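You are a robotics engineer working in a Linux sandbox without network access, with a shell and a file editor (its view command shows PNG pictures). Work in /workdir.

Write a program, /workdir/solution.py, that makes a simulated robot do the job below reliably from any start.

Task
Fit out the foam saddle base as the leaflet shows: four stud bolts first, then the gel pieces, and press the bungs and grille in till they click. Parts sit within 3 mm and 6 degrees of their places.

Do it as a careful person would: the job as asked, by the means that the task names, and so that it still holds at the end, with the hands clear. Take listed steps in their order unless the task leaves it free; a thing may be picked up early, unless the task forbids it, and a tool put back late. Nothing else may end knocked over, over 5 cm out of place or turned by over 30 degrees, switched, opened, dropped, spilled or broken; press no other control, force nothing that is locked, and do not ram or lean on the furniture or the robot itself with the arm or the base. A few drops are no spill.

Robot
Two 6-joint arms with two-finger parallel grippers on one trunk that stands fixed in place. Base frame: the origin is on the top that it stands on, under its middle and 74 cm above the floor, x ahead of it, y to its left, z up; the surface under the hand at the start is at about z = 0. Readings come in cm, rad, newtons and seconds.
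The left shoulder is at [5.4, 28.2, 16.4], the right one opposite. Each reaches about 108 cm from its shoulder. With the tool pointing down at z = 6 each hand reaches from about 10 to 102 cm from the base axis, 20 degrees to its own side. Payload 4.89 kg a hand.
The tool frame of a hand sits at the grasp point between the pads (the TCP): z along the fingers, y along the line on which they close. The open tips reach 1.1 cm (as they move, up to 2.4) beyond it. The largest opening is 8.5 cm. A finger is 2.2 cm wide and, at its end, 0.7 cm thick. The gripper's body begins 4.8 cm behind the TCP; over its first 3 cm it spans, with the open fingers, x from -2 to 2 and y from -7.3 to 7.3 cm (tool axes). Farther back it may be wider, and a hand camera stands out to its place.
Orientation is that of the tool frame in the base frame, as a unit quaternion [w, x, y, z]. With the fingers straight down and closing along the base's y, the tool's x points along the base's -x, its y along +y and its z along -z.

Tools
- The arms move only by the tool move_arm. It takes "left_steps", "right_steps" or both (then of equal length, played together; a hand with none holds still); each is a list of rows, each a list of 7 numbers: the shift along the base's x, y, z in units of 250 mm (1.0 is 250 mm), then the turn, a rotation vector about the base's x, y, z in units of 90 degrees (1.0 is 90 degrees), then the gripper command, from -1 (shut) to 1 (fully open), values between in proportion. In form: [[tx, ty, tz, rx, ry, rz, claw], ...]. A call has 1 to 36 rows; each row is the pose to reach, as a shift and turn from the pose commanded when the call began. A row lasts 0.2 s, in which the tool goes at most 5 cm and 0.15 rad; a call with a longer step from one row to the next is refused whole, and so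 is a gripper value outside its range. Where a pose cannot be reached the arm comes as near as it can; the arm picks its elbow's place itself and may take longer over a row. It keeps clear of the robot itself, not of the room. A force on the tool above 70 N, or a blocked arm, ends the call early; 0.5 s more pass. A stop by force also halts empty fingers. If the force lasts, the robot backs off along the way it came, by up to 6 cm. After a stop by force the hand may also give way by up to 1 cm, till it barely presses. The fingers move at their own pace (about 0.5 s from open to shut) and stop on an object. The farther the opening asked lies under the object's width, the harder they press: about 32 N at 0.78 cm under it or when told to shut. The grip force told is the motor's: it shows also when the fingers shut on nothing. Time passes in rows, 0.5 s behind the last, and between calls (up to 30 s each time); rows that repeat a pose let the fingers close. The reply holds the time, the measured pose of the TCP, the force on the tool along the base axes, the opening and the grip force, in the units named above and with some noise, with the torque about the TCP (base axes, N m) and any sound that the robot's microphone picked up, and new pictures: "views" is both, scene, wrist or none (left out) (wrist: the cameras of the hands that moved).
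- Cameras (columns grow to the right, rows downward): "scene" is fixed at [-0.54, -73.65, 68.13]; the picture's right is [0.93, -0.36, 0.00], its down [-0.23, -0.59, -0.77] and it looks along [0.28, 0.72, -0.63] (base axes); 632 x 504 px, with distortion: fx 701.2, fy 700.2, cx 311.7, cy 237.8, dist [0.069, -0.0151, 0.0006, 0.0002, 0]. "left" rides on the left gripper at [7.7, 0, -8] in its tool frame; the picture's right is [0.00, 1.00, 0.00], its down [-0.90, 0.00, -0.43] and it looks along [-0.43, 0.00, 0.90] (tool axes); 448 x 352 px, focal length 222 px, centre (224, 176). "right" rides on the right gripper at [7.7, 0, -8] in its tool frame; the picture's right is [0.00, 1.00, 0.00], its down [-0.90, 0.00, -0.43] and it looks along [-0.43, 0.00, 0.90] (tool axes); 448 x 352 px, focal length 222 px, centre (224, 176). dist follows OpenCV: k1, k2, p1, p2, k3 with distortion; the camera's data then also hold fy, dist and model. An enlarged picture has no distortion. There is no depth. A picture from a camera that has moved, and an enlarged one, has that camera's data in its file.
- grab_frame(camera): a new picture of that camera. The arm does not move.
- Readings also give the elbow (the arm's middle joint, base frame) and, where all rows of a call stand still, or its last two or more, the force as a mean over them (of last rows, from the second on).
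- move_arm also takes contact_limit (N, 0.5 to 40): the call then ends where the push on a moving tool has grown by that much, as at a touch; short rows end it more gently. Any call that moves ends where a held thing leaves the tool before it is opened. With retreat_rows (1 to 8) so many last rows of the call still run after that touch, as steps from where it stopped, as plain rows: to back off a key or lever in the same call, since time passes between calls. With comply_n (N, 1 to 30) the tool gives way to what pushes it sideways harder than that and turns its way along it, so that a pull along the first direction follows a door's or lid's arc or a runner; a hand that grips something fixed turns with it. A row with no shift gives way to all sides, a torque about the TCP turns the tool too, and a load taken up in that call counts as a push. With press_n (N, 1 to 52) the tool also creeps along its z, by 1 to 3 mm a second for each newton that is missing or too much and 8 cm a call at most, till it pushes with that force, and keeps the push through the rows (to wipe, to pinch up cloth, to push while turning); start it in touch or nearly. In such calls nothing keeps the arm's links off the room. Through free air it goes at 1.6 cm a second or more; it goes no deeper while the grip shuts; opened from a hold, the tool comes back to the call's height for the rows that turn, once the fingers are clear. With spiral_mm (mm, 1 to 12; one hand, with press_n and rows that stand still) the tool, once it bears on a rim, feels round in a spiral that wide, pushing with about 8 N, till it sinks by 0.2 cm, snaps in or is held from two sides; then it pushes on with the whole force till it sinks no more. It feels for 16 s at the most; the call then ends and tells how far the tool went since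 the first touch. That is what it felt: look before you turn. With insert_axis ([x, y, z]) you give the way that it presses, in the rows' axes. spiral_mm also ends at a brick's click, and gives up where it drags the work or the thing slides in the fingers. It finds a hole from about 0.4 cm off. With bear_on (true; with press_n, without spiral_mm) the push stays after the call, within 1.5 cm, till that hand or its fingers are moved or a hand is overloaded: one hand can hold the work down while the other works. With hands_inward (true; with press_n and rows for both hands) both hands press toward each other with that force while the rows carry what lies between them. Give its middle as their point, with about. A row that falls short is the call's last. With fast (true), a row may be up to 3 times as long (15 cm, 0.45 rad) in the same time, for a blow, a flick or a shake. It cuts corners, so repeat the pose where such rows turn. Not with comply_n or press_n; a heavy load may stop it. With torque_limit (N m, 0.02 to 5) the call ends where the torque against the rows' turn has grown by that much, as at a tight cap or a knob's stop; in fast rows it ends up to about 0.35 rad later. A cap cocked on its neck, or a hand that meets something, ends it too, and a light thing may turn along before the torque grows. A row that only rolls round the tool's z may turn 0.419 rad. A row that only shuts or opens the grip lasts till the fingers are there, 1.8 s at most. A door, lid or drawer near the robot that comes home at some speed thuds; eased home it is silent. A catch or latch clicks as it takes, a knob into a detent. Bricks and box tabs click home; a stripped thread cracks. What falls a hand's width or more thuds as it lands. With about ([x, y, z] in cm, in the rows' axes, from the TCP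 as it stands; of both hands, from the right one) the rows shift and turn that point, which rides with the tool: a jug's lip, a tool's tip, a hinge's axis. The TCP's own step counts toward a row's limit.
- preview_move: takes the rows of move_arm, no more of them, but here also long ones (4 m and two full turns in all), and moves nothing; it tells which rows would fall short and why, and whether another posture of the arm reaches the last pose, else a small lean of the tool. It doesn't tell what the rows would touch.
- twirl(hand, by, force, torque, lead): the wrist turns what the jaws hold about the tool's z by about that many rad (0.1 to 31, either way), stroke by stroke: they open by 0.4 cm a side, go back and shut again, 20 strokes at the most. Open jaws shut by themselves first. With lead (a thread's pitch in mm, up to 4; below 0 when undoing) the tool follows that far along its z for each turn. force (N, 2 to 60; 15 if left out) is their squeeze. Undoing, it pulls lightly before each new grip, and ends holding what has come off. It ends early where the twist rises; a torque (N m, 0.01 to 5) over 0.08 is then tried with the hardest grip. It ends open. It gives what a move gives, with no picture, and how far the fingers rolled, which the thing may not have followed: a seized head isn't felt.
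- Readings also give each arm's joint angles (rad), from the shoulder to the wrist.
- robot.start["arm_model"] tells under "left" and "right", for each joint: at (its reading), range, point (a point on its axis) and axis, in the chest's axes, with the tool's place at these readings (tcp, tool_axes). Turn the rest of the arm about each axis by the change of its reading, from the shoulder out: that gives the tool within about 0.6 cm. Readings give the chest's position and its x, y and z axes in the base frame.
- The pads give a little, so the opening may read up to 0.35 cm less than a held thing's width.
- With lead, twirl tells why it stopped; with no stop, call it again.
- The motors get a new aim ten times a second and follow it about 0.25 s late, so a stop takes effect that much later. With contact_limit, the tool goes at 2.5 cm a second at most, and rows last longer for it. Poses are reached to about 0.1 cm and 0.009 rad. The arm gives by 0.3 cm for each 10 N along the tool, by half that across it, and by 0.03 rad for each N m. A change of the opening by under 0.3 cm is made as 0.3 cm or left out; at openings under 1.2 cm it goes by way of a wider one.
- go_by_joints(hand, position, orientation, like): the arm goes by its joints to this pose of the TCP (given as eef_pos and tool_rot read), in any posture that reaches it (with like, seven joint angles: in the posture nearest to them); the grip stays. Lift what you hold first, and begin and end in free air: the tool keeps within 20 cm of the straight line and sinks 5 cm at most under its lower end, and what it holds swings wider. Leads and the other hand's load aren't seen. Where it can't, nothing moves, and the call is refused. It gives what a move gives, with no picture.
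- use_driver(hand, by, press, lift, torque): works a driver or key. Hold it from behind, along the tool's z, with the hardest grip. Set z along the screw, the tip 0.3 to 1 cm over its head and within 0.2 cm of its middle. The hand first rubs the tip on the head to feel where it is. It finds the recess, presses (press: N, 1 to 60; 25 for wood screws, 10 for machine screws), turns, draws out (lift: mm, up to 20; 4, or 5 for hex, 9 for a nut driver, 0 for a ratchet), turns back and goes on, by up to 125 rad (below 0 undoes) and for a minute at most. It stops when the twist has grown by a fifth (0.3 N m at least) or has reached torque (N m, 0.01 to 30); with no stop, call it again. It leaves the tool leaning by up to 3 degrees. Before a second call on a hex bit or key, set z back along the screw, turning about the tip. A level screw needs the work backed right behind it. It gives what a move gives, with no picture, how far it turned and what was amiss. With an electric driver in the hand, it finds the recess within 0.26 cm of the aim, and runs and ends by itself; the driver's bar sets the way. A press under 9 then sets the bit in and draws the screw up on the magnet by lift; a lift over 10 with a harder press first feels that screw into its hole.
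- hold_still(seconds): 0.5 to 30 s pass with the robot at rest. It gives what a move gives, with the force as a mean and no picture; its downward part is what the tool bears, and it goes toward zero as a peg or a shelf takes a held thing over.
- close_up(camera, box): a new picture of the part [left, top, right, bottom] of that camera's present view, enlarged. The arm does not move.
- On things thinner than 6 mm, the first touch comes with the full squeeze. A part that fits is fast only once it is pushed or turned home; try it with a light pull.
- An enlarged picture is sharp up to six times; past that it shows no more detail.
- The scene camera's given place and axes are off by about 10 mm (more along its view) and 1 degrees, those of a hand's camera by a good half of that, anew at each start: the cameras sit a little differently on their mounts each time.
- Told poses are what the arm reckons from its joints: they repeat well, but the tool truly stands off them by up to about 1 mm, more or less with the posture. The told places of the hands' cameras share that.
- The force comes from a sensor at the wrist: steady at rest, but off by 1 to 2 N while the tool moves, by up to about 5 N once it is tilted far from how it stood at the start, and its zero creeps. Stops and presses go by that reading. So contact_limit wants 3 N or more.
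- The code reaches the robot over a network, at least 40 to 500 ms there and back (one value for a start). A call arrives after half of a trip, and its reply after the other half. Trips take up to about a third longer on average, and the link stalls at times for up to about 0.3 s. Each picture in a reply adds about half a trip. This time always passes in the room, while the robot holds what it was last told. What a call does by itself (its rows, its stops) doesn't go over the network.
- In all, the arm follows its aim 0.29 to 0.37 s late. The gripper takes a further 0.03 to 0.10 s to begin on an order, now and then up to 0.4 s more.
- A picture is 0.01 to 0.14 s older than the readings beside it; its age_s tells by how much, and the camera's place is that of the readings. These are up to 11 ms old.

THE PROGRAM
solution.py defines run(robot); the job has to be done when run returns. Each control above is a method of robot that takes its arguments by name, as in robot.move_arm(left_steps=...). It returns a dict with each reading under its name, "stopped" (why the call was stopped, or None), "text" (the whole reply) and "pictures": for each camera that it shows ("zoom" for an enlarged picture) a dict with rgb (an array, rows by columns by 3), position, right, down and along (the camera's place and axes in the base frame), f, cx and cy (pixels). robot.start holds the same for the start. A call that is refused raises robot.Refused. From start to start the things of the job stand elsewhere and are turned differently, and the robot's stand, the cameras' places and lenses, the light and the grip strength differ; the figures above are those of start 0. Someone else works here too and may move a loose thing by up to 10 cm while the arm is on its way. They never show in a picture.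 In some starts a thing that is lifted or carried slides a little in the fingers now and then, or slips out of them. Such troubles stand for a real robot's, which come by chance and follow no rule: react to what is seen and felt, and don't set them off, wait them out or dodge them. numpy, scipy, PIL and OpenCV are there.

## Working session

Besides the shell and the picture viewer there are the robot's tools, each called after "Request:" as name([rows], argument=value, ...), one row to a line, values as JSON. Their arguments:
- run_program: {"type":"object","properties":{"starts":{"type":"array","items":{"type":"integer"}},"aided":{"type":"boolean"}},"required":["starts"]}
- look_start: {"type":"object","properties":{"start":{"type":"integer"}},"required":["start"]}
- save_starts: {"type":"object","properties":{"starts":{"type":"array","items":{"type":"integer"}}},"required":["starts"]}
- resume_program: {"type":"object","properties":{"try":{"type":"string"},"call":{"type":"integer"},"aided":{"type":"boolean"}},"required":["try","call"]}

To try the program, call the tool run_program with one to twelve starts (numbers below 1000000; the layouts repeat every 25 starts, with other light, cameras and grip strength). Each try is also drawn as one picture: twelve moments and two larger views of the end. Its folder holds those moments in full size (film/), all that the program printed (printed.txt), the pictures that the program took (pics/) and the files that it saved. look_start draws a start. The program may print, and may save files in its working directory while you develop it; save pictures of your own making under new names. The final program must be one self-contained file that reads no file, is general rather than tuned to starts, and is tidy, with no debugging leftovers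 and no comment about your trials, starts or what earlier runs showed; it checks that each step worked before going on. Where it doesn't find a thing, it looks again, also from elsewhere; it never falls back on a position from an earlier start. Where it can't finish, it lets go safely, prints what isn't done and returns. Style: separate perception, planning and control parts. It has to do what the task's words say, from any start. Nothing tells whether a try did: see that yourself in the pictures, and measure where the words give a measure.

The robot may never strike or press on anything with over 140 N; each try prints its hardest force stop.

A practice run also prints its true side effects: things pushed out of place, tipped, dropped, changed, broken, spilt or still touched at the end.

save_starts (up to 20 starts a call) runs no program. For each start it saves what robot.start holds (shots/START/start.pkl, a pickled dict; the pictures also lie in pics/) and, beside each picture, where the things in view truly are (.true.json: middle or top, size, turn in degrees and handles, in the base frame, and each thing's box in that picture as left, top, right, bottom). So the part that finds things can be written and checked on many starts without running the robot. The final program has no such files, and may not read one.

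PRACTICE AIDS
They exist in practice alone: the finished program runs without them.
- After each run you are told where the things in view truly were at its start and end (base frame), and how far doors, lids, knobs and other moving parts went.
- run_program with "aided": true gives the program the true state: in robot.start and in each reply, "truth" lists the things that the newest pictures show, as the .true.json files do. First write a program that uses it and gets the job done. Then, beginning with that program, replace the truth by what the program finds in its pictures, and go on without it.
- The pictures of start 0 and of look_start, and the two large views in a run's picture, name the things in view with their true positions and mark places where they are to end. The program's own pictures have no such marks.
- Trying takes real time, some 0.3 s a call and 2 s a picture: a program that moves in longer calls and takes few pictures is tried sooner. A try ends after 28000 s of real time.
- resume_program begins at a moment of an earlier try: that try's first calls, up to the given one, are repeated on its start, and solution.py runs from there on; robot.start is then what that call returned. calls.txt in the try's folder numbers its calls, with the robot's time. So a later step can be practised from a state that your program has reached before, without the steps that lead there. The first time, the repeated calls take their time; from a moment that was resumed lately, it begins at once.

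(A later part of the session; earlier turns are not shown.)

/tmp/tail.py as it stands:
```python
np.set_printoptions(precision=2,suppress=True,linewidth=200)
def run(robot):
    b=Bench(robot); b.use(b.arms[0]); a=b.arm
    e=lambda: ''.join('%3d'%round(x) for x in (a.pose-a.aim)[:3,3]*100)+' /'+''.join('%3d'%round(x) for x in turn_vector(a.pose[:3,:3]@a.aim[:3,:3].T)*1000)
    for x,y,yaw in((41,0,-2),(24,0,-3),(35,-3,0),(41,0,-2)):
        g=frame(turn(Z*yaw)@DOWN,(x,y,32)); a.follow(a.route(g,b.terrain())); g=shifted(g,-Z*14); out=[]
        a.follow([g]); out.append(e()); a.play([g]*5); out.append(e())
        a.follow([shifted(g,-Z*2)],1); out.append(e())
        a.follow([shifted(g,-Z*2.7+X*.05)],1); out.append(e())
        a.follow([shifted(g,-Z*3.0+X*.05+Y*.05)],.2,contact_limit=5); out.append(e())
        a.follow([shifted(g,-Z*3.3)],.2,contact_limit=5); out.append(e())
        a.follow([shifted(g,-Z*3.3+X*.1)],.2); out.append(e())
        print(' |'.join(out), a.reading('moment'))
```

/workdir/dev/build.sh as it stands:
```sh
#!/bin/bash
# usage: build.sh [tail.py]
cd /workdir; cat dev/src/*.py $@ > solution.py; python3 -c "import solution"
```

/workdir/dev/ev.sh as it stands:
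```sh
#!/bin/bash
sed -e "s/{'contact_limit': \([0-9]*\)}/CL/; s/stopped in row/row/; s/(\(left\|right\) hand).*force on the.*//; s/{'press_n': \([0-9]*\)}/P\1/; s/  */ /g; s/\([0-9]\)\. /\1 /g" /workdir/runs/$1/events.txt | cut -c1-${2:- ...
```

View /workdir/start0/pics/000_scene.png

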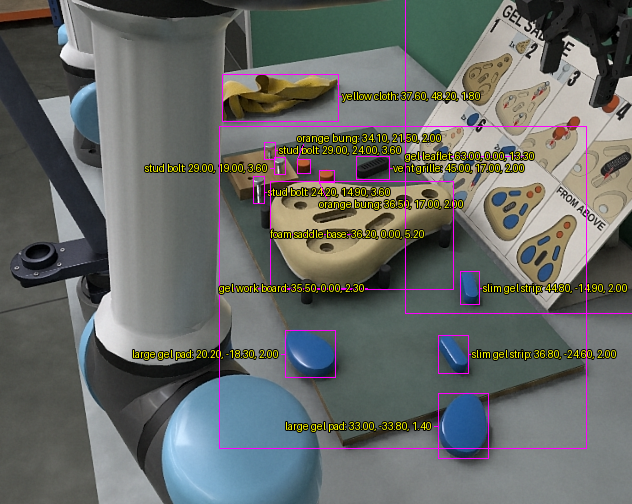

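Request:
run_program(starts=[0,4,13,23,1,18], aided=true)

```text
start 0: the program ran to its end; ended at 766 s after 443 calls; force stops 0; side effects: none; picture: runs/017_start0/film.png
truly, at the start (base frame, cm): stud bolt middle [24.2, 14.9, 3.6], turned -42.0 degrees; stud bolt middle [29.0, 19.0, 3.6], turned -90.0 degrees; stud bolt middle [29.0, 24.0, 3.6], turned -90.0 degrees; large gel pad middle [20.2, -18.3, 2.0], turned 19.0 degrees; large gel pad middle [33.0, -33.8, 1.4], turned -41.0 degrees; slim gel strip middle [44.8, -14.9, 2.0], turned 158.0 degrees; slim gel strip middle [36.8, -24.6, 2.0], turned 178.0 degrees; orange bung middle [36.5, 17.0, 2.0], turned -90.0 degrees; orange bung middle [34.1, 21.5, 2.0], turned -148.0 degrees; vent grille middle [45.0, 17.0, 2.0], turned -75.0 degrees; gel leaflet middle [63.0, 0.0, 13.3], turned -90.0 degrees; foam saddle base middle [36.2, 0.0, 5.2], turned -90.0 degrees; gel work board middle [35.5, 0.0, 2.3], turned -90.0 degrees; yellow cloth middle [37.6, 48.2, 1.8], its own corners [[26.0, 44.4, 0.1], [35.1, 47.7, 0.1], [49.4, 57.6, 0.1], [38.7, 43.6, 5.5]], 21% lying open
truly, at the end (base frame, cm): large gel pad middle [28.8, -5.2, 7.3], turned -90.0 degrees; large gel pad middle [28.9, 5.2, 7.3], turned -90.0 degrees; slim gel strip middle [36.5, 3.7, 7.3], turned 64.0 degrees; slim gel strip middle [36.5, -3.8, 7.3], turned 116.0 degrees; vent grille middle [31.2, 0.0, 7.3], turned -90.0 degrees
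All parts are fitted.
t 766 cpu 53 pics 94 previews [18, 102]

start 4: the program ran to its end; ended at 776 s after 499 calls; force stops 0; side effects: none; picture: runs/017_start4/film.png
truly, at the start (base frame, cm): stud bolt middle [24.0, 19.0, 3.6], turned -90.0 degrees; stud bolt middle [19.9, 21.6, 3.6], turned -121.0 degrees; stud bolt middle [29.6, 16.1, 3.6], turned -104.0 degrees; stud bolt middle [29.0, 24.0, 3.6], turned -90.0 degrees; large gel pad middle [22.8, -15.5, 2.0], turned 67.0 degrees; large gel pad middle [18.9, -30.1, 1.9], turned -109.0 degrees; slim gel strip middle [44.2, -19.7, 2.0], turned -91.0 degrees; slim gel strip middle [36.7, -26.1, 2.0], turned 27.0 degrees; orange bung middle [36.5, 17.0, 2.0], turned -90.0 degrees; orange bung middle [39.9, 24.9, 2.0], turned 117.0 degrees; vent grille middle [47.3, 17.0, 2.0], turned -79.0 degrees; gel leaflet middle [63.0, 0.0, 13.3], turned -90.0 degrees; yellow cloth middle [37.6, 48.2, 1.8], its own corners [[26.0, 44.4, 0.1], [35.1, 47.7, 0.1], [49.4, 57.6, 0.1], [38.7, 43.6, 5.5]], 21% lying open; foam saddle base middle [36.2, 0.0, 5.2], turned -90.0 degrees; gel work board middle [35.5, 0.0, 2.3], turned -90.0 degrees
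truly, at the end (base frame, cm): large gel pad middle [28.6, -5.6, 7.3], turned -90.0 degrees; large gel pad middle [28.7, 4.8, 7.3], turned -90.0 degrees; slim gel strip middle [36.3, -4.1, 7.3], turned -65.0 degrees; slim gel strip middle [36.3, 3.3, 7.3], turned 64.0 degrees; orange bung middle [46.0, -0.4, 7.3], turned 179.0 degrees; orange bung middle [41.8, -0.4, 7.3], turned 14.0 degrees; vent grille middle [30.9, -0.4, 7.3], turned -90.0 degrees
All parts are fitted.
t 776 cpu 53 pics 100 previews [20, 103]

start 13: the program ran to its end; ended at 1278 s after 676 calls; force stops 0; side effects: none; picture: runs/017_start13/film.png
truly, at the start (base frame, cm): stud bolt middle [24.0, 19.0, 3.6], turned -90.0 degrees; stud bolt middle [19.2, 23.5, 1.4], turned -95.0 degrees; stud bolt middle [29.0, 19.0, 3.6], turned -90.0 degrees; stud bolt middle [29.0, 24.0, 3.6], turned -90.0 degrees; large gel pad middle [25.5, -17.0, 2.0], turned -70.0 degrees; large gel pad middle [29.3, -31.7, 1.8], turned -78.0 degrees; slim gel strip middle [42.1, -16.2, 2.0], turned -156.0 degrees; slim gel strip middle [37.0, -22.0, 2.0], turned -102.0 degrees; orange bung middle [36.5, 17.0, 2.0], turned -90.0 degrees; orange bung middle [47.8, 27.5, 2.0], turned 97.0 degrees; vent grille middle [40.9, 18.5, 2.0], turned -173.0 degrees; foam saddle base middle [36.2, 0.0, 5.2], turned -90.0 degrees; yellow cloth middle [37.6, 48.2, 1.8], its own corners [[26.0, 44.4, 0.1], [35.1, 47.7, 0.1], [49.4, 57.6, 0.1], [38.7, 43.6, 5.5]], 21% lying open; gel leaflet middle [63.3, 11.4, 13.3], turned -91.0 degrees; gel work board middle [35.5, 0.0, 2.3], turned -90.0 degrees
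truly, at the end (base frame, cm): large gel pad middle [29.3, 5.2, 7.3], turned -90.0 degrees; large gel pad middle [29.2, -5.2, 7.3], turned -90.0 degrees; slim gel strip middle [36.9, -3.8, 7.3], turned -65.0 degrees; slim gel strip middle [36.9, 3.7, 7.3], turned -117.0 degrees; orange bung middle [42.5, -0.1, 7.3], turned 172.0 degrees; orange bung middle [46.7, -0.2, 7.3], turned -28.0 degrees; vent grille middle [31.6, 0.0, 7.3], turned -90.0 degrees
left large gel pad: the part is no longer where it was; looking again
All parts are fitted.
t 1278 cpu 231 pics 141 previews [18, 140]

start 23: the program ran to its end; ended at 1585 s after 795 calls; force stops 0; side effects: none; picture: runs/017_start23/film.png
truly, at the start (base frame, cm): stud bolt middle [15.7, 17.5, 3.6], turned -4.0 degrees; stud bolt middle [12.1, 21.0, 0.6], turned 93.0 degrees; stud bolt middle [23.7, 16.1, 3.6], turned 91.0 degrees; stud bolt middle [24.0, 24.0, 3.6], turned -90.0 degrees; large gel pad middle [14.2, -18.1, 2.0], turned 99.0 degrees; large gel pad middle [24.2, -27.3, 2.0], turned -3.0 degrees; slim gel strip middle [34.6, -16.1, 2.0], turned -20.0 degrees; slim gel strip middle [32.1, -27.3, 2.0], turned 75.0 degrees; orange bung middle [31.5, 17.0, 2.0], turned -90.0 degrees; orange bung middle [38.9, 27.5, 2.0], turned 28.0 degrees; vent grille middle [40.0, 17.0, 2.0], turned -75.0 degrees; gel leaflet middle [58.7, -0.7, 13.3], turned -89.0 degrees; yellow cloth middle [32.6, 48.2, 1.8], its own corners [[21.0, 44.4, 0.1], [30.1, 47.7, 0.1], [44.4, 57.7, 0.1], [33.6, 43.6, 5.5]], 21% lying open; foam saddle base middle [31.2, 0.0, 5.2], turned -90.0 degrees; gel work board middle [30.5, 0.0, 2.3], turned -90.0 degrees
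truly, at the end (base frame, cm): large gel pad middle [24.3, -5.2, 7.3], turned -89.0 degrees; large gel pad middle [24.4, 5.1, 7.3], turned -90.0 degrees; slim gel strip middle [31.9, -3.8, 7.3], turned 116.0 degrees; slim gel strip middle [31.9, 3.6, 7.3], turned 63.0 degrees; orange bung middle [41.7, -0.1, 7.3], turned 174.0 degrees; orange bung middle [37.5, -0.1, 7.3], turned -38.0 degrees; vent grille middle [26.6, 0.0, 7.3], turned -90.0 degrees
rear nose stud bolt: no stud bolt shows where one was seen; looking again
rear bung: the part does not go in; looking again
All parts are fitted.
t 1585 cpu 293 pics 163 previews [72, 166]

start 1: the program ran to its end; ended at 958 s after 538 calls; force stops 0; side effects: none; picture: runs/017_start1/film.png
truly, at the start (base frame, cm): stud bolt middle [14.0, 24.0, 3.6], turned -90.0 degrees; stud bolt middle [19.0, 24.0, 3.6], turned -90.0 degrees; large gel pad middle [5.3, -14.2, 0.8], turned -174.0 degrees; large gel pad middle [5.6, -23.6, 0.8], turned 84.0 degrees; slim gel strip middle [30.8, -15.3, 2.0], turned -141.0 degrees; slim gel strip middle [28.9, -24.3, 2.0], turned -170.0 degrees; orange bung middle [26.5, 22.0, 2.0], turned -90.0 degrees; orange bung middle [29.0, 34.4, 2.0], turned -115.0 degrees; vent grille middle [35.0, 22.0, 2.0], turned -75.0 degrees; gel leaflet middle [53.0, 5.0, 13.3], turned -90.0 degrees; foam saddle base middle [26.2, 5.0, 5.2], turned -90.0 degrees; gel work board middle [25.5, 5.0, 2.3], turned -90.0 degrees
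truly, at the end (base frame, cm): large gel pad middle [19.1, 10.4, 7.3], turned -90.0 degrees; large gel pad middle [19.1, -0.1, 7.3], turned -90.0 degrees; slim gel strip middle [26.5, 1.4, 7.3], turned -65.0 degrees; slim gel strip middle [26.6, 8.8, 7.3], turned -116.0 degrees; orange bung middle [36.4, 5.0, 7.3], turned 163.0 degrees; orange bung middle [32.2, 5.1, 7.3], turned 122.0 degrees; vent grille middle [21.3, 5.1, 7.3], turned -90.0 degrees
vent grille: the part slipped out of the fingers; looking again
All parts are fitted.
t 958 cpu 53 pics 112 previews [0, 113]

start 18: the program ran to its end; ended at 1325 s after 1088 calls; force stops 0; side effects: none; picture: runs/017_start18/film.png
truly, at the start (base frame, cm): stud bolt middle [19.0, 14.0, 3.6], turned -90.0 degrees; stud bolt middle [16.2, 20.5, 3.6], turned -26.0 degrees; stud bolt middle [24.0, 14.0, 3.6], turned -90.0 degrees; stud bolt middle [24.0, 19.0, 3.6], turned -90.0 degrees; large gel pad middle [23.8, -23.6, 2.0], turned -169.0 degrees; large gel pad middle [10.2, -29.2, 0.8], turned -169.0 degrees; slim gel strip middle [35.3, -20.1, 2.0], turned 151.0 degrees; slim gel strip middle [31.0, -37.8, 1.5], turned -17.0 degrees; orange bung middle [31.5, 12.0, 2.0], turned -90.0 degrees; orange bung middle [34.1, 22.2, 2.0], turned -65.0 degrees; vent grille middle [44.0, 10.4, 2.0], turned -160.0 degrees; gel leaflet middle [58.0, 1.2, 13.3], turned -90.0 degrees; yellow cloth middle [32.6, 43.2, 1.8], its own corners [[21.0, 39.4, 0.1], [30.1, 42.7, 0.1], [44.4, 52.6, 0.1], [33.7, 38.6, 5.5]], 21% lying open
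truly, at the end (base frame, cm): stud bolt middle [41.1, -5.1, 4.0], turned -34.0 degrees; stud bolt middle [37.0, -5.1, 4.0], turned 8.0 degrees; stud bolt middle [22.6, -9.9, 4.0], turned -129.0 degrees; large gel pad middle [23.9, 0.4, 7.3], turned -92.0 degrees; large gel pad middle [10.2, -29.2, 0.8], turned -169.0 degrees; slim gel strip middle [35.3, -20.1, 2.0], turned 151.0 degrees; slim gel strip middle [31.0, -37.8, 1.5], turned -17.0 degrees; orange bung middle [31.5, 12.0, 2.0], turned -90.0 degrees; orange bung middle [34.1, 22.2, 2.0], turned -65.0 degrees; vent grille middle [44.0, 10.4, 2.0], turned -160.0 degrees
right large gel pad: the left arm has no free way; looking again
right large gel pad: the left arm has no free way; looking again
right large gel pad: the left arm has no free way; looking again
right large gel pad: the left arm has no free way; looking again
right large gel pad: the left arm has no free way; looking again
right large gel pad: the left arm has no free way; looking again
right large gel pad: the left arm has no free way; looking again
right large gel pad: the left arm has no free way; looking again
right large gel pad: the left arm has no free way; looking again
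Stopped: the right large gel pad could not be fitted
Not fitted: right large gel pad, left slim gel strip, right slim gel strip, front bung, rear bung, vent grille
t 1325 cpu 149 pics 157 previews [504, 179]
```

```bash
cd /workdir && dev/ev.sh 017_start18 170 | head -80
```

```text
 147.7 23 stock [('bolt', 19, 14, 4, 0, 0.6), ('bolt', 24, 14, 3, 0, 0.59), ('bolt', 24, 19, 4, 0, 0.58), ('bolt', 16, 20, 4, 0, 0.57), (' pad', 10, -29, 1, 2, 0.77), (' 
 147.7 23 == right stud bolt
 185.2 25 examine right [24.1 14 3.6] tilt 0 q0.66 err[ 0.08 -0.03 -0 ] tilt0
 197.8 26 pick w1.76 lean0 cost0.00 
 201.8 27 held q0.59 [ 0.14 -0.02 0.01] [-3.7 -1.2 0.6] err[-0.07 -0.08 0.2 ] tilt4
 221.0 29 seated True err[ 0.08 -0.05 -0.05] tilt0
 221.0 29 == left stud bolt
 233.9 31 examine right [24.1 19 3.6] tilt 0 q0.63 err[ 0.08 -0.02 -0.05] tilt0
 246.1 32 pick w1.76 lean0 cost0.00 
 250.9 33 held q0.75 [-0.08 0 0 ] [-0.7 0.1 -0 ] err[ 0.14 -0.01 0.03] tilt1
 269.9 35 seated True err[ 0.1 -0 -0.04] tilt0
 269.9 35 == front nose stud bolt
 283.0 37 examine right [19.1 14 3.6] tilt 0 q0.71 err[ 0.08 -0.03 0.01] tilt0
 295.2 38 pick w1.80 lean0 cost0.00 
 299.6 39 held q0.71 [-0.07 -0.01 0.02] [-3 0.3 -0.2] err[ 0.06 -0.01 -0.05] tilt3
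 317.4 41 seated True err[ 0.09 -0.09 -0.05] tilt0
 317.4 41 == rear nose stud bolt
 329.2 43 examine right [16.3 20.5 3.6] tilt 0 q0.61 err[ 0.1 -0.01 -0.05] tilt0
 341.8 44 pick w1.80 lean0 cost0.00 
 346.4 45 held q0.79 [-0.03 0.02 0.02] [-2.3 0.3 -0.2] err[ 0.04 0.07 -0 ] tilt3
 364.2 47 seated True err[ 0.05 0.04 -0.05] tilt0
 364.2 47 == left large gel pad
 374.6 49 examine right [ 23.9 -23.6 2 ] tilt 0 q0.88 err[ 0.07 -0.01 -0 ] tilt0
 386.9 50 pick w5.00 lean12 cost0.67 
 391.9 51 held q0.77 [-0.1 0.01 -0 ] [ 0.4 -0.1 0.3] err[ 0.07 -0.04 0.02] tilt12
 398.4 52 play CL dz0.16 z9.94 [-1 -1 2.] row 8 
 411.0 53 seated False err[ 0.05 -0.02 -0 ] tilt0
 421.2 54 seated True err[ 0.04 -0.03 0.01] tilt0
 430.5 54 play CL dz0.23 z10.46 [ 0 -1 1.] row 20 
 432.7 54 play P10 dz0.00 z10.46 [-1 -3 11.] 
 435.2 54 == right large gel pad
 473.3 55 !! examine the left arm has no free way
 480.6 56 seated False err[ -0.21 -10.44 -0 ] tilt0
 486.1 57 seated False err[ -0.25 -10.46 0 ] tilt0
 500.8 60 stock [(' pad', 10, -29, 1, 1, 0.72)]
 506.8 61 seated False err[ -0.24 -10.46 0 ] tilt0
 512.1 62 seated False err[ -0.21 -10.46 0 ] tilt0
 595.2 76 stock [(' pad', 10, -29, 1, 1, 0.76), ('trip', 31, -38, 1, 17, 0.85), ('trip', 35, -20, 2, 2, 0.77), ('bung', 32, 12, 2, 2, 0.81), ('bung', 34, 22, 2, 1, 0.79),
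 653.5 77 !! examine the left arm has no free way
 660.9 78 seated False err[ -0.22 -10.46 0 ] tilt0
 666.4 79 seated False err[ -0.22 -10.48 0 ] tilt0
 681.1 82 stock [(' pad', 10, -29, 1, 1, 0.68)]
 706.9 83 !! examine the left arm has no free way
 714.5 84 seated False err[ -0.23 -10.46 -0 ] tilt0
 719.9 85 seated False err[ -0.22 -10.47 0 ] tilt0
 734.6 88 stock [(' pad', 10, -29, 1, 1, 0.71)]
 760.0 89 !! examine the left arm has no free way
 767.4 90 seated False err[ -0.19 -10.47 -0 ] tilt0
 772.8 91 seated False err[ -0.2 -10.48 0 ] tilt0
 787.6 94 stock [(' pad', 10, -29, 1, 1, 0.73)]
 812.9 95 !! examine the left arm has no free way
 820.3 96 seated False err[ -0.22 -10.46 0 ] tilt0
 825.7 97 seated False err[ -0.23 -10.47 0 ] tilt0
 840.4 100 stock [(' pad', 10, -29, 1, 1, 0.73)]
 846.7 101 seated False err[ -0.22 -10.46 0 ] tilt0
 852.1 102 seated False err[ -0.21 -10.48 0 ] tilt0
 933.2 116 stock [(' pad', 10, -29, 1, 1, 0.72), ('trip', 31, -38, 1, 18, 0.9), ('trip', 35, -20, 2, 2, 0.67), ('bung', 34, 22, 2, 4, 0.84), ('bung', 32, 12, 2, 0, 0.78),
 993.7 117 !! examine the left arm has no free way
1001.3 118 seated False err[ -0.23 -10.44 0 ] tilt0
1006.7 119 seated False err[ -0.22 -10.48 0 ] tilt0
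1021.5 122 stock [(' pad', 10, -29, 1, 2, 0.69)]
1046.9 123 !! examine the left arm has no free way
1054.3 124 seated False err[ -0.22 -10.45 -0 ] tilt0
1059.7 125 seated False err[ -0.22 -10.47 0.01] tilt0
1074.5 128 stock [(' pad', 10, -29, 1, 1, 0.72)]
1080.7 129 seated False err[ -0.21 -10.47 -0 ] tilt0
1086.2 130 seated False err[ -0.2 -10.48 0 ] tilt0
1165.7 144 stock [(' pad', 10, -29, 1, 1, 0.75), ('trip', 31, -38, 1, 18, 0.89), ('trip', 35, -20, 2, 4, 0.69), ('bung', 34, 22, 2, 3, 0.83), ('bung', 32, 12, 2, 0, 0.78)
1226.9 145 !! examine the left arm has no free way
1234.3 146 seated False err[ -0.22 -10.44 0 ] tilt0
1239.8 147 seated False err[ -0.22 -10.47 0 ] tilt0
1254.5 150 stock [(' pad', 10, -29, 1, 2, 0.7)]
1280.3 151 !! examine the left arm has no free way
1287.7 152 seated False err[ -0.24 -10.46 0 ] tilt0
1293.1 153 seated False err[ -0.23 -10.47 0 ] tilt0
1307.9 156 stock [(' pad', 10, -29, 1, 1, 0.72)]
1307.9 156 !! fit the right large gel pad could not be fitted
```

```bash
cd /workdir && dev/ev.sh 017_start23 170
```

```text
 174.2 23 stock [('bolt', 24, 24, 4, 0, 0.61), ('bolt', 16, 17, 4, 0, 0.58), ('bolt', 24, 16, 4, 0, 0.52), ('bolt', 12, 21, 1, 65, 0.36), (' pad', 24, -27, 2, 1, 0.74), (
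 174.2 23 == right stud bolt
 216.0 25 examine right [15.7 17.5 3.6] tilt 0 q0.59 err[0.04 0.01 0.01] tilt0
 229.8 26 pick w1.76 lean0 cost0.00 
 233.9 27 held q0.58 [-0.06 0.02 0.03] [-0.7 0.1 -0.1] err[ 0.04 -0.03 0.08] tilt1
 254.2 29 seated True err[ 0.08 -0 -0.05] tilt0
 254.2 29 == left stud bolt
 267.5 31 examine right [23.8 16.1 3.6] tilt 0 q0.73 err[ 0.06 -0.01 -0.04] tilt0
 281.9 32 pick w1.76 lean0 cost0.00 
 286.9 33 held q0.74 [-0.06 0.02 0 ] [-0.4 0.2 0.2] err[ 0.05 -0.03 0.01] tilt0
 307.4 35 seated True err[ 0.05 0.05 -0.04] tilt0
 307.4 35 == front nose stud bolt
 321.0 37 examine right [24.1 24 3.5] tilt 0 q0.60 err[ 0.06 0.04 -0.08] tilt0
 334.4 38 pick w1.80 lean0 cost0.00 
 339.6 39 held q0.86 [-0.06 0.02 -0 ] [3.5 0.6 0.2] err[ 0.01 0.06 -0.06] tilt3
 358.7 41 seated True err[ 0.02 0.01 -0.05] tilt0
 358.7 41 == rear nose stud bolt
 371.1 43 !! examine no stud bolt shows where one was seen
 378.8 44 seated False err[-4.18 0.01 -0.05] tilt0
 383.3 45 seated False err[-4.15 0 -0.06] tilt0
 400.0 48 stock [('bolt', 14, 23, 1, 107, 0.3)]
 414.4 49 seated False err[-4.2 -0.01 -0.06] tilt0
 418.5 50 seated False err[-4.17 0 -0.06] tilt0
 503.2 64 stock [('bolt', 14, 23, 1, 100, 0.36), (' pad', 14, -18, 2, 20, 0.69), (' pad', 24, -27, 2, 4, 0.62), ('trip', 35, -16, 2, 0, 0.75), ('trip', 32, -27, 2, 2, 0.7
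 537.3 65 seated False err[-4.18 -0.09 -0.05] tilt0
 543.3 66 seated False err[-4.18 -0.03 -0.05] tilt0
 648.7 80 stock [('bolt', 12, 21, 1, 62, 0.37), (' pad', 24, -27, 2, 2, 0.74), (' pad', 14, -18, 2, 19, 0.7), ('trip', 32, -27, 2, 4, 0.76), ('trip', 35, -16, 2, 1, 0.75)
 690.4 82 examine right [12.2 21 0.6] tilt 82 q0.50 err[0.08 0 0.02] tilt81
 707.1 83 pick w1.76 lean27 cost7.42 TURN
 707.1 84 held q0.58 [-0.03 0.02 -0 ] [0.1 0.2 0.4] err[ 0.04 0.01 -0 ] tilt81
 726.5 84 set down [ 23.1 -16.1 3.6] 0
 730.8 85 seated False err[-4.16 0.01 -0.05] tilt0
 736.5 86 seated False err[-4.19 0.01 -0.05] tilt0
 751.2 89 stock [('bolt', 23, -16, 4, 0, 0.64), (' pad', 14, -18, 2, 20, 0.72), (' pad', 24, -27, 2, 1, 0.7), ('trip', 35, -16, 2, 1, 0.71), ('trip', 32, -27, 2, 1, 0.56)
 771.5 91 examine right [ 23.2 -16 3.6] tilt 0 q0.55 err[ 0.05 -0.04 -0.01] tilt0
 784.4 92 pick w1.76 lean0 cost0.04 
 790.4 93 held q0.84 [-0.01 0.01 0.02] [ 0 0.2 -0 ] err[ 0.01 -0.02 -0.03] tilt0
 809.8 95 seated True err[ 0.02 0.02 -0.05] tilt0
 809.8 95 == left large gel pad
 844.4 97 examine left [ 24.2 -27.3 2 ] tilt 1 q0.81 err[ 0.04 -0.05 -0.02] tilt0
 857.9 98 pick w5.00 lean0 cost0.00 
 863.3 99 held q0.88 [-0.03 -0.08 -0.01] [0.1 0.2 0 ] err[ 0.02 -0.01 -0.04] tilt1
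 869.9 100 play CL dz0.54 z10.12 [2 0 0.] row 7 
 874.4 100 play CL dz0.49 z10.07 [ 1 0 -1.] row 7 
 876.8 101 held q0.87 [-0.03 -0.08 -0.01] [-0 0.2 0.1] err[ 0.01 0.02 -0.08] tilt1
 883.4 102 play CL dz0.42 z10.00 [ 2 0 -1.] row 8 
 888.0 102 play CL dz0.38 z9.96 [ 1 1 -1.] row 6 
 901.8 103 seated True err[ 0.04 -0.04 0.01] tilt0
 915.4 103 play CL dz0.24 z10.47 [1 1 0.] row 20 
 917.7 103 play P10 dz-0.01 z10.46 [-1 3 11.] 
 920.3 103 == right large gel pad
 931.2 105 examine left [ 14.3 -18.2 1.9] tilt 20 q0.77 err[ 0.06 -0.05 0 ] tilt19
 944.3 106 pick w5.00 lean8 cost0.17 
 953.9 107 held q0.71 [-0.02 -0.09 -0.02] [-1.3 0.2 0.7] err[-0.02 -0.06 -0.06] tilt11
 960.7 108 play CL dz0.05 z9.88 [ 2 1 -1.] row 7 
 973.8 109 seated True err[ 0.08 -0.12 0 ] tilt0
 988.3 109 play CL dz0.28 z10.50 [ 1 1 -0.] row 20 
 990.5 109 play P10 dz0.00 z10.50 [-1 3 10.] 
 993.1 109 == left slim gel strip
1004.8 111 examine left [ 32.2 -27.4 2 ] tilt 0 q0.81 err[ 0.08 -0.08 -0.02] tilt0
1017.9 112 pick w1.88 lean0 cost0.00 
1022.5 113 held q0.84 [ 0.01 -0.08 -0.02] [-0.1 -0.6 0.1] err[ 0.05 -0.13 0 ] tilt0
1037.3 115 seated True err[ 0.06 -0.13 0 ] tilt0
1045.8 115 play CL dz0.26 z10.48 [1 0 1.] row 20 
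1048.1 115 play P10 dz0.00 z10.48 [-1 2 11.] 
1050.8 115 == right slim gel strip
1063.0 117 examine left [ 34.6 -16.2 2 ] tilt 0 q0.87 err[ 0.04 -0.05 0.05] tilt0
1076.1 118 pick w1.88 lean0 cost0.01 
1084.0 119 held q0.86 [-0.03 -0.07 0.01] [-0.6 -0.1 -0.1] err[ 0.07 -0.06 0.03] tilt1
1098.2 121 seated True err[ 0.11 -0.13 0.01] tilt0
1107.0 121 play CL dz0.24 z10.47 [1 0 1.] row 20 
1109.3 121 play P10 dz0.00 z10.47 [-1 2 10.] 
1112.1 121 == front bung
1124.9 123 examine left [31.5 16.9 2 ] tilt 0 q0.84 err[ 0.04 -0.08 -0.02] tilt0
1139.1 124 pick w2.32 lean0 cost0.00 
1144.7 125 held q0.85 [ 0 -0.08 0 ] [0.6 0.1 0.1] err[-0.05 -0.02 -0.02] tilt1
1151.0 126 play CL dz0.45 z10.45 [ 2 -0 -0.] row 7 
1155.9 126 play CL dz0.27 z10.27 [1 0 0.] row 8 
1163.5 127 seated True err[ 0.09 -0.03 -0.9 ] tilt3
1173.8 127 play CL dz0.88 z11.10 [ 1 1 -0.] row 16 
1176.1 127 play P10 dz-0.22 z10.88 [-1 2 9.] 
1178.5 127 play P20 dz-0.62 z10.48 [-3 4 20.] heard: snap
1180.9 127 == rear bung
1193.5 129 examine left [39 27.4 2 ] tilt 1 q0.81 err[ 0.08 -0.07 -0.02] tilt0
1209.0 130 pick w2.32 lean0 cost0.00 
1215.4 131 held q0.87 [ 0.05 -0.08 -0.01] [0.4 0.1 0.5] err[ 0.04 -0.06 -0.02] tilt1
1221.8 132 play CL dz0.40 z10.40 [ 0 1 -0.] row 7 
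1226.2 132 play CL dz0.41 z10.41 [-0 2 0.] row 6 
1228.5 133 held q0.86 [ 0.05 -0.08 -0 ] [0.3 0.2 0.4] err[ 0.03 -0.02 -0.07] tilt1
1234.7 134 play CL dz0.48 z10.47 [ 2 -1 0.] row 7 
1239.2 134 play CL dz0.50 z10.49 [ 2 0 -0.] row 6 
1243.9 134 play CL dz0.41 z10.40 [ 2 0 -1.] row 7 
1248.2 134 play CL dz0.51 z10.50 [2 0 1.] row 6 
1253.0 134 play CL dz0.32 z10.31 [1 0 0.] row 8 
1255.3 135 held q0.87 [ 0.05 -0.08 -0 ] [-0.1 0.2 0.1] err[ 0.07 -0.03 0.01] tilt1
1261.7 136 play CL dz0.43 z10.41 [ 2 -0 0.] row 7 
1266.1 136 play CL dz0.49 z10.47 [1 0 0.] row 6 
1270.5 136 play CL dz0.50 z10.48 [ 2 -0 0.] row 6 
1275.0 136 play CL dz0.49 z10.47 [ 2 -0 1.] row 6 
1279.4 136 play CL dz0.43 z10.41 [ 1 -0 -0.] row 6 
1283.8 136 play CL dz0.44 z10.42 [-1 1 4.] row 6 
1288.2 136 play CL dz0.52 z10.50 [ 1 0 -0.] row 6 
1290.5 137 held q0.82 [ 0.05 -0.08 -0 ] [ 0.1 0.1 -0.4] err[-0.03 -0.07 -0.01] tilt1
1297.1 138 play CL dz0.51 z10.49 [ 2 -0 -0.] row 7 
1302.0 138 play CL dz0.51 z10.49 [ 1 -0 0.] row 7 
1306.6 138 play CL dz0.53 z10.51 [1 0 0.] row 7 
1311.2 138 play CL dz0.40 z10.38 [ 0 -0 -0.] row 7 
1315.6 138 play CL dz0.50 z10.48 [ 2 -0 0.] row 6 
1320.3 138 play CL dz0.51 z10.49 [2 0 0.] row 6 
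1320.3 138 !! insert the part does not go in
1320.3 139 held q0.82 [ 0.05 -0.08 -0.01] [0.4 0.3 0.1] err[ 0 -0.02 -0.04] tilt1
1338.2 139 set down [ 35.3 -19.2 2 ] 0
1342.2 140 seated False err[-4.08 -0.09 0 ] tilt0
1347.5 141 seated False err[-4.1 -0.06 0 ] tilt0
1363.1 144 stock [('bung', 35, -19, 2, 0, 0.83)]
1375.8 146 examine left [ 35.3 -19.2 2 ] tilt 1 q0.87 err[ 0.07 -0.11 -0 ] tilt0
1389.2 147 pick w2.32 lean0 cost0.00 
1394.4 148 held q0.84 [-0.01 -0.08 0 ] [-0.2 0.1 -0.1] err[-0.01 -0.02 -0.04] tilt1
1400.8 149 play CL dz0.49 z10.48 [ 2 -0 0.] row 7 
1405.2 149 play CL dz0.50 z10.49 [1 0 0.] row 6 
1407.4 150 held q0.83 [-0 -0.08 0 ] [ 0.4 -0.1 -0 ] err[-0.03 -0.04 0 ] tilt0
1413.8 151 play CL dz0.57 z10.56 [ 1 -0 1.] row 7 
1418.5 151 play CL dz0.55 z10.54 [2 0 0.] row 7 
1423.0 151 play CL dz0.51 z10.50 [1 1 0.] row 7 
1427.6 151 play CL dz0.57 z10.56 [2 1 0.] row 7 
1432.1 151 play CL dz0.51 z10.50 [ 1 -0 -0.] row 6 
1434.4 152 held q0.84 [-0.01 -0.07 0.01] [0.5 0 0.8] err[ 0.03 -0.04 -0.01] tilt1
1440.8 153 play CL dz0.52 z10.52 [ 1 -1 1.] row 7 
1445.4 153 play CL dz0.57 z10.57 [1 0 0.] row 6 
1450.1 153 play CL dz0.54 z10.54 [ 1 -0 0.] row 7 
1454.5 153 play CL dz0.56 z10.56 [0 1 0.] row 6 
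1459.3 153 play CL dz0.36 z10.36 [2 1 1.] row 8 
1463.5 153 play CL dz0.56 z10.56 [2 0 0.] row 5 
1468.0 153 play CL dz0.56 z10.56 [ 2 -0 0.] row 6 
1470.4 154 held q0.82 [-0.01 -0.08 0.01] [0.4 0.1 0.4] err[ 0.03 -0.03 -0.09] tilt0
1476.7 155 play CL dz0.60 z10.59 [ 1 -1 1.] row 7 
1481.4 155 play CL dz0.60 z10.59 [2 1 0.] row 7 
1485.9 155 play CL dz0.59 z10.58 [ 1 -0 0.] row 7 
1490.9 155 play CL dz0.26 z10.25 [0 1 1.] row 9 
1498.5 156 seated True err[-0.04 -0.04 -0.9 ] tilt2
1509.3 156 play CL dz0.87 z11.10 [ 2 -0 -0.] row 16 
1511.6 156 play P10 dz-0.23 z10.87 [-0 2 10.] 
1513.9 156 play P20 dz-0.60 z10.50 [-3 4 20.] heard: snap
1516.4 156 == vent grille
1527.4 158 examine left [40.1 16.9 2 ] tilt 0 q1.10 err[ 0.08 -0.09 -0.05] tilt0
1541.0 159 pick w2.08 lean0 cost0.00 
1545.1 160 held q0.84 [-0 -0.08 -0 ] [ 0.2 -0.6 -0 ] err[ 0.06 -0.13 -0.05] tilt0
1560.3 162 seated True err[ 0.09 -0.1 -0.11] tilt0
1568.6 162 play CL dz0.40 z10.61 [1 0 0.] row 19 
1570.9 162 play P10 dz-0.12 z10.49 [-1 3 11.] heard: snap
```

```bash
cd /workdir && for s in 0 4 13 1; do echo "#### $s"; dev/ev.sh 017_start$s 130 | sed -n '/== front bung/,$p' | grep -v examine; done
```

```text
#### 0
 558.4 71 == front bung
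 579.9 74 pick w2.35 lean0 cost0.00 
 584.3 75 held q0.90 [-0.07 0.02 -0.05] [-0.4 -0.2 0.3] err[ 0.04 0.1 -0.1 ] tilt1
 589.6 76 play CL dz0.45 z10.45 [-1 0 -0.] row 7 
 593.7 76 play CL dz0.49 z10.49 [-1 0 -0.] row 7 
 595.7 77 held q0.92 [-0.07 0.02 -0.05] [-0.4 -0.1 0.3] err[ 0.01 0.06 -0.04] tilt1
 609.1 79 seated True err[ 0.1 0.01 -0.9 ] tilt2
 618.4 79 play CL dz0.91 z11.13 [-0 0 -1.] row 16 
 620.5 79 play P10 dz-0.23 z10.90 [-3 -2 10.] 
 622.5 79 play P20 dz-0.62 z10.51 [-6 -3 22.] heard: snap
 624.8 79 == rear bung
 645.9 82 pick w2.31 lean0 cost0.01 
 651.4 83 held q0.93 [-0.03 0.02 0.18] [-0 1.2 -0.1] err[ 0.01 0.09 -0.07] tilt0
 657.2 84 play CL dz0.75 z10.75 [-1 0 0.] row 7 
 661.4 84 play CL dz0.71 z10.71 [-1 1 0.] row 7 
 663.4 85 held q0.96 [-0.02 0.02 0.19] [-0 0.2 -0.2] err[ 0.01 0.08 -0.06] tilt0
 669.1 86 play CL dz0.76 z10.74 [-1 0 0.] row 6 
 673.2 86 play CL dz0.83 z10.81 [-0 1 -0.] row 6 
 677.2 86 play CL dz0.68 z10.66 [-1 0 0.] row 6 
 681.5 86 play CL dz0.53 z10.51 [-1 0 0.] row 7 
 688.1 87 seated True err[ 0.07 0.08 -0.91] tilt3
 697.5 87 play CL dz0.95 z11.17 [-0 1 1.] row 16 
 699.6 87 play P10 dz-0.22 z10.95 [-2 -1 10.] 
 701.6 87 play P20 dz-0.67 z10.50 [-4 -3 20.] heard: snap
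 703.8 87 == vent grille
 724.5 90 pick w2.09 lean0 cost0.00 
 728.2 91 held q0.92 [-0 0.02 -0.01] [ 0.7 -0.5 0.3] err[ 0.13 -0.01 -0.02] tilt1
 741.1 93 seated True err[ 0.1 0 -0.09] tilt0
 748.7 93 play CL dz0.40 z10.64 [-0 0 1.] row 18 
 750.8 93 play P10 dz-0.02 z10.62 [-1 1 10.] 
 752.8 93 play P20 dz-0.13 z10.51 [-4 -4 21.] heard: snap
#### 4
 524.8 73 == front bung
 544.3 76 pick w2.32 lean0 cost0.00 
 549.1 77 held q0.85 [ 0.02 -0.1 0.02] [ 0.7 -0.1 0.4] err[-0.01 -0.09 -0.03] tilt2
 553.6 78 play CL dz0.61 z10.61 [-0 0 0.] row 7 
 557.2 78 play CL dz0.68 z10.68 [-1 -0 0.] row 6 
 559.0 79 held q0.87 [ 0.02 -0.1 0.02] [ 0.6 -0.1 0.3] err[-0.05 -0.14 -0.02] tilt2
 563.2 80 play CL dz0.64 z10.64 [-0 -0 0.] row 6 
 567.0 80 play CL dz0.60 z10.60 [-0 -0 1.] row 7 
 570.6 80 play CL dz0.67 z10.67 [-0 -0 1.] row 6 
 574.1 80 play CL dz0.67 z10.67 [-1 -0 1.] row 6 
 577.8 80 play CL dz0.55 z10.55 [-1 0 0.] row 6 
 579.6 81 held q0.84 [ 0.02 -0.09 0.02] [ 0.6 -0.1 0.6] err[-0.02 -0.17 -0 ] tilt2
 584.0 82 play CL dz0.57 z10.57 [-0 -0 1.] row 6 
 587.5 82 play CL dz0.61 z10.61 [-1 -1 0.] row 6 
 591.0 82 play CL dz0.68 z10.68 [-0 0 1.] row 5 
 594.6 82 play CL dz0.59 z10.59 [-1 -0 0.] row 6 
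 598.3 82 play CL dz0.52 z10.52 [0 3 1.] row 7 
 602.4 82 play CL dz0.37 z10.37 [-0 -0 2.] row 8 
 608.3 83 seated True err[-0.07 -0.16 -0.9 ] tilt3
 616.5 83 play CL dz0.96 z11.18 [-0 -1 2.] row 16 
 618.4 83 play P10 dz-0.22 z10.96 [-2 0 9.] 
 620.2 83 play P20 dz-0.69 z10.49 [-5 3 21.] heard: snap
 622.2 83 == rear bung
 641.4 86 pick w2.35 lean0 cost0.00 
 646.6 87 held q0.85 [-0.01 -0.09 -0.02] [ 0.1 -0.1 0 ] err[ 0.01 -0.15 -0.06] tilt1
 650.9 88 play CL dz0.47 z10.45 [-0 0 0.] row 6 
 654.4 88 play CL dz0.57 z10.55 [-0 -0 1.] row 5 
 656.2 89 held q0.81 [-0.02 -0.09 0.02] [-0.7 -0.1 0.2] err[-0.06 -0.11 -0.04] tilt1
 660.6 90 play CL dz0.49 z10.49 [-0 0 1.] row 7 
 664.2 90 play CL dz0.48 z10.48 [-0 -0 0.] row 6 
 667.8 90 play CL dz0.54 z10.54 [-0 0 0.] row 6 
 671.4 90 play CL dz0.56 z10.56 [-0 0 1.] row 6 
 675.1 90 play CL dz0.48 z10.48 [1 2 1.] row 7 
 676.9 91 held q0.84 [-0.02 -0.09 0.01] [-0.8 -0.1 0.6] err[-0 -0.1 0.01] tilt2
 681.3 92 play CL dz0.48 z10.49 [-0 1 -0.] row 7 
 684.8 92 play CL dz0.47 z10.48 [-2 0 4.] row 6 
 688.4 92 play CL dz0.56 z10.57 [-0 0 1.] row 6 
 692.0 92 play CL dz0.54 z10.55 [-0 0 1.] row 6 
 695.7 92 play CL dz0.55 z10.56 [-0 -0 1.] row 7 
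 699.9 92 play CL dz0.25 z10.26 [-1 0 2.] row 9 
 705.7 93 seated True err[-0.1 -0.15 -0.9 ] tilt5
 714.2 93 play CL dz0.99 z11.21 [-1 0 2.] row 16 
 716.0 93 play P10 dz-0.26 z10.95 [-2 1 8.] 
 717.9 93 play P20 dz-0.74 z10.47 [-5 3 21.] heard: snap
 719.9 93 == vent grille
 737.1 96 pick w2.07 lean0 cost0.00 
 740.5 97 held q0.90 [-0.04 -0.1 0.33] [-0.1 -0.7 0.2] err[ 0.02 -0.11 -0.04] tilt0
 753.1 99 seated True err[ 0 -0.16 -0.08] tilt0
 759.8 99 play CL dz0.39 z10.63 [-0 -0 1.] row 18 
 761.6 99 play P10 dz-0.02 z10.61 [-1 1 11.] 
 763.4 99 play P20 dz-0.13 z10.50 [-1 2 18.] heard: snap
#### 13
 965.2 112 == front bung
 987.5 115 pick w2.37 lean0 cost0.00 
 993.5 116 held q0.77 [-0.06 -0.08 0.05] [ 1 -0 0.6] err[ 0.09 -0.07 -0.05] tilt1
 998.7 117 play CL dz0.59 z10.61 [1 0 0.] row 6 
1002.8 117 play CL dz0.51 z10.53 [ 1 -0 0.] row 6 
1004.8 118 held q0.76 [-0.06 -0.1 0.04] [-0.4 0.1 -1.6] err[ 0.07 -0.06 -0.02] tilt0
1010.1 119 play CL dz0.59 z10.59 [ 1 -0 1.] row 6 
1014.1 119 play CL dz0.57 z10.57 [1 0 0.] row 6 
1018.1 119 play CL dz0.59 z10.59 [ 1 -0 1.] row 6 
1022.2 119 play CL dz0.61 z10.61 [ 1 -0 1.] row 6 
1026.2 119 play CL dz0.53 z10.53 [1 0 1.] row 6 
1028.2 120 held q0.78 [-0.06 -0.09 0.04] [-0.3 0 -0.3] err[ 0.03 -0.11 -0.02] tilt0
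1033.5 121 play CL dz0.60 z10.59 [ 1 -0 1.] row 7 
1037.6 121 play CL dz0.62 z10.61 [ 1 -0 0.] row 6 
1041.6 121 play CL dz0.64 z10.63 [1 0 0.] row 6 
1045.7 121 play CL dz0.63 z10.62 [ 1 -0 1.] row 6 
1049.7 121 play CL dz0.61 z10.60 [ 1 -0 1.] row 6 
1053.6 121 play CL dz0.54 z10.53 [ 1 -0 0.] row 6 
1057.7 121 play CL dz0.62 z10.61 [ 1 -0 1.] row 6 
1059.7 122 held q0.78 [-0.06 -0.08 0.04] [ 0.1 -0.1 -0.5] err[ 0.01 -0.1 0.04] tilt1
1064.8 123 play CL dz0.60 z10.58 [ 1 -1 0.] row 6 
1069.0 123 play CL dz0.63 z10.61 [ 1 -0 1.] row 6 
1073.1 123 play CL dz0.62 z10.60 [ 1 -1 1.] row 6 
1077.7 123 play CL dz0.32 z10.30 [ 2 -0 2.] row 9 
1084.5 124 seated True err[-0.01 -0.08 -0.9 ] tilt4
1094.0 124 play CL dz0.88 z11.10 [ 1 -1 0.] row 16 
1096.0 124 play P10 dz-0.21 z10.89 [-1 2 10.] 
1098.0 124 play P20 dz-0.61 z10.49 [-4 4 20.] heard: snap
1100.3 124 == rear bung
1125.1 127 pick w2.37 lean0 cost0.00 
1130.5 128 held q0.84 [-0 -0.08 0.01] [1 0.2 0.2] err[ 0.07 -0.09 -0.07] tilt0
1136.1 129 play CL dz0.52 z10.54 [ 1 -0 1.] row 7 
1140.2 129 play CL dz0.47 z10.49 [2 0 0.] row 6 
1142.2 130 held q0.84 [-0 -0.08 0 ] [0.6 0.1 0.6] err[ 0.02 -0.12 -0.06] tilt1
1147.6 131 play CL dz0.45 z10.45 [1 0 0.] row 7 
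1151.6 131 play CL dz0.44 z10.44 [2 0 0.] row 6 
1155.7 131 play CL dz0.44 z10.44 [ 1 0 -0.] row 6 
1160.0 131 play CL dz0.34 z10.34 [ 2 -0 1.] row 8 
1163.7 131 play CL dz0.52 z10.52 [ 2 -1 0.] row 5 
1165.8 132 held q0.83 [-0 -0.08 0 ] [1 0 0.4] err[ 0.02 -0.06 -0.07] tilt1
1171.2 133 play CL dz0.40 z10.42 [ 1 -0 0.] row 7 
1175.0 133 play CL dz0.53 z10.55 [ 1 -0 1.] row 5 
1179.1 133 play CL dz0.51 z10.53 [1 0 1.] row 6 
1183.2 133 play CL dz0.48 z10.50 [ 1 -0 1.] row 6 
1187.2 133 play CL dz0.40 z10.42 [3 2 1.] row 6 
1191.6 133 play CL dz0.23 z10.25 [ 1 -0 1.] row 8 
1198.5 134 seated True err[ 0.05 -0.12 -0.89] tilt2
1207.8 134 play CL dz0.89 z11.12 [ 1 -0 0.] row 16 
1209.9 134 play P10 dz-0.19 z10.93 [-1 2 10.] 
1211.9 134 play P20 dz-0.63 z10.49 [-4 4 20.] heard: snap
1214.2 134 == vent grille
1235.1 137 pick w2.09 lean1 cost0.03 
1240.0 138 held q0.78 [ 0.01 -0.09 0.01] [ 0.4 -0.6 0.1] err[ 0.07 -0.1 -0.07] tilt0
1253.2 140 seated True err[ 0.07 -0.13 -0.1 ] tilt0
1260.7 140 play CL dz0.41 z10.63 [1 0 1.] row 18 
1262.7 140 play P10 dz-0.02 z10.61 [ 1 0 10.] 
1264.7 140 play P20 dz-0.14 z10.49 [-0 2 20.] heard: snap
#### 1
 645.1 77 == front bung
 666.4 80 pick w2.30 lean11 cost0.13 
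 671.8 81 held q0.92 [-0.03 -0.04 -0 ] [-0.2 0.1 -0.6] err[ 0.14 -0.02 -0.01] tilt12
 677.2 82 play CL dz0.44 z10.60 [ 0 1 -1.] row 7 
 681.3 82 play CL dz0.42 z10.58 [-0 -0 -0.] row 7 
 683.7 83 held q0.93 [-0.03 -0.04 -0 ] [-0.2 0.1 -0.5] err[ 0.12 -0.02 0.02] tilt12
 689.0 84 play CL dz0.44 z10.60 [ 0 1 -0.] row 7 
 693.0 84 play CL dz0.45 z10.61 [-0 0 -0.] row 7 
 697.4 84 play CL dz0.20 z10.36 [-0 1 1.] row 8 
 701.2 84 play CL dz0.37 z10.53 [0 0 0.] row 5 
 705.2 84 play CL dz0.44 z10.60 [ 1 1 -1.] row 7 
 707.6 85 held q0.95 [-0.03 -0.04 -0 ] [-0.4 0.1 -0.3] err[0.16 0.03 0 ] tilt12
 712.9 86 play CL dz0.41 z10.58 [0 1 0.] row 7 
 717.0 86 play CL dz0.42 z10.59 [ 1 1 -1.] row 7 
 728.5 87 seated True err[ 0.13 0.01 -0.9 ] tilt1
 737.9 87 play CL dz0.91 z11.13 [-0 -0 -1.] row 16 
 740.0 87 play P10 dz-0.24 z10.89 [-3 0 10.] 
 742.0 87 play P20 dz-0.62 z10.51 [-5 1 19.] heard: snap
 744.2 87 == rear bung
 766.0 90 pick w2.38 lean11 cost0.46 
 771.9 91 held q0.85 [ 0 -0.04 -0.02] [-0.5 0.4 -0.4] err[ 0.12 -0.02 0.03] tilt12
 777.4 92 play CL dz0.32 z10.49 [-0 1 -1.] row 8 
 781.5 92 play CL dz0.33 z10.50 [0 0 0.] row 7 
 783.9 93 held q0.86 [ 0 -0.04 -0.02] [-0.4 0.4 -0.4] err[0.18 0.05 0.01] tilt11
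 789.3 94 play CL dz0.32 z10.49 [0 1 0.] row 7 
 793.5 94 play CL dz0.33 z10.50 [ 0 1 -1.] row 7 
 797.5 94 play CL dz0.31 z10.48 [-1 1 -1.] row 7 
 801.6 94 play CL dz0.34 z10.51 [-0 2 -1.] row 7 
 805.8 94 play CL dz0.31 z10.48 [ 1 1 -0.] row 7 
 808.2 95 held q0.86 [ 0 -0.04 -0.02] [-0.5 0.4 -0.3] err[ 0.17 -0.02 -0.04] tilt11
 813.9 96 play CL dz0.25 z10.42 [ 0 1 -1.] row 8 
 817.8 96 play CL dz0.32 z10.49 [0 2 0.] row 6 
 821.9 96 play CL dz0.25 z10.42 [ 0 1 -1.] row 7 
 825.9 96 play CL dz0.34 z10.51 [-0 1 -0.] row 6 
 837.5 97 seated True err[ 0.18 0.02 -0.9 ] tilt3
 846.9 97 play CL dz0.97 z11.19 [-0 -0 -0.] row 16 
 848.9 97 play P10 dz-0.26 z10.93 [-2 2 10.] 
 850.9 97 play P20 dz-0.67 z10.52 [-5 4 19.] heard: snap
 853.1 97 == vent grille
 872.8 100 pick w2.12 lean0 cost0.00 
 874.7 100 !! play the part slipped out of the fingers
 877.6 101 seated False err[-11.42 -14.22 5.3 ] tilt0
 881.2 102 seated False err[-11.41 -14.2 5.3 ] tilt0
 893.5 105 stock [('ille', 33, 19, 2, 1, 1.08)]
 917.6 108 pick w2.12 lean0 cost0.00 
 921.0 109 held q0.87 [-0.05 -0.04 -0 ] [ 0.2 -0.5 0.3] err[ 0.11 -0.04 -0.04] tilt0
 933.7 111 seated True err[ 0.06 -0.04 -0.09] tilt0
 940.8 111 play CL dz0.45 z10.68 [-0 -0 -0.] row 18 
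 942.9 111 play P10 dz-0.03 z10.65 [-2 -0 10.] 
 944.9 111 play P20 dz-0.16 z10.52 [-4 4 22.] heard: snap
```

```bash
cd /workdir && dev/build.sh && grep -n "" runs/017_start18/calls.txt | sed -n '225,300p' | cut -c1-170
```

```text
225:225 411.9 s preview_move
226:226 416.7 s move_arm
227:227 421.2 s move_arm
228:228 421.6 s close_up
229:229 422.1 s preview_move
230:230 425.7 s move_arm
231:231 430.5 s move_arm
232:232 432.7 s move_arm
233:233 435.2 s move_arm
234:234 435.8 s preview_move
235:235 441.2 s move_arm
236:236 446.4 s move_arm
237:237 447.0 s preview_move
238:238 447.4 s preview_move
239:239 447.8 s preview_move
240:240 448.3 s preview_move
241:241 448.7 s preview_move
242:242 449.0 s preview_move
243:243 449.7 s preview_move
244:244 450.0 s preview_move
245:245 450.4 s preview_move
246:246 450.7 s preview_move
247:247 451.1 s preview_move
248:248 451.4 s preview_move
249:249 451.8 s preview_move
250:250 452.2 s preview_move
251:251 452.5 s preview_move
252:252 452.9 s preview_move
253:253 453.3 s preview_move
254:254 453.6 s preview_move
255:255 454.0 s preview_move
256:256 454.3 s preview_move
257:257 454.7 s preview_move
258:258 455.0 s preview_move
259:259 455.4 s preview_move
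260:260 455.7 s preview_move
261:261 456.1 s preview_move
262:262 461.1 s move_arm
263:263 466.0 s move_arm
264:264 470.8 s move_arm
265:265 471.1 s preview_move
266:266 473.3 s move_arm
267:267 473.6 s close_up
268:268 474.1 s preview_move
269:269 474.4 s preview_move
270:270 474.7 s preview_move
271:271 475.1 s preview_move
272:272 475.4 s preview_move
273:273 475.7 s preview_move
274:274 476.0 s preview_move
275:275 476.4 s preview_move
276:276 476.7 s preview_move
277:277 477.1 s preview_move
278:278 480.6 s move_arm
279:279 481.0 s close_up
280:280 481.5 s preview_move
281:281 486.1 s move_arm
282:282 486.4 s close_up
283:283 486.9 s preview_move
284:284 490.3 s move_arm
285:285 490.6 s close_up
286:286 491.2 s preview_move
287:287 491.5 s preview_move
288:288 491.8 s preview_move
289:289 492.2 s preview_move
290:290 492.5 s preview_move
291:291 492.8 s preview_move
292:292 493.1 s preview_move
293:293 496.3 s move_arm
294:294 496.6 s close_up
295:295 497.2 s preview_move
296:296 500.8 s move_arm
297:297 501.1 s close_up
298:298 503.6 s preview_move
299:299 506.8 s move_arm
300:300 507.1 s close_up
```

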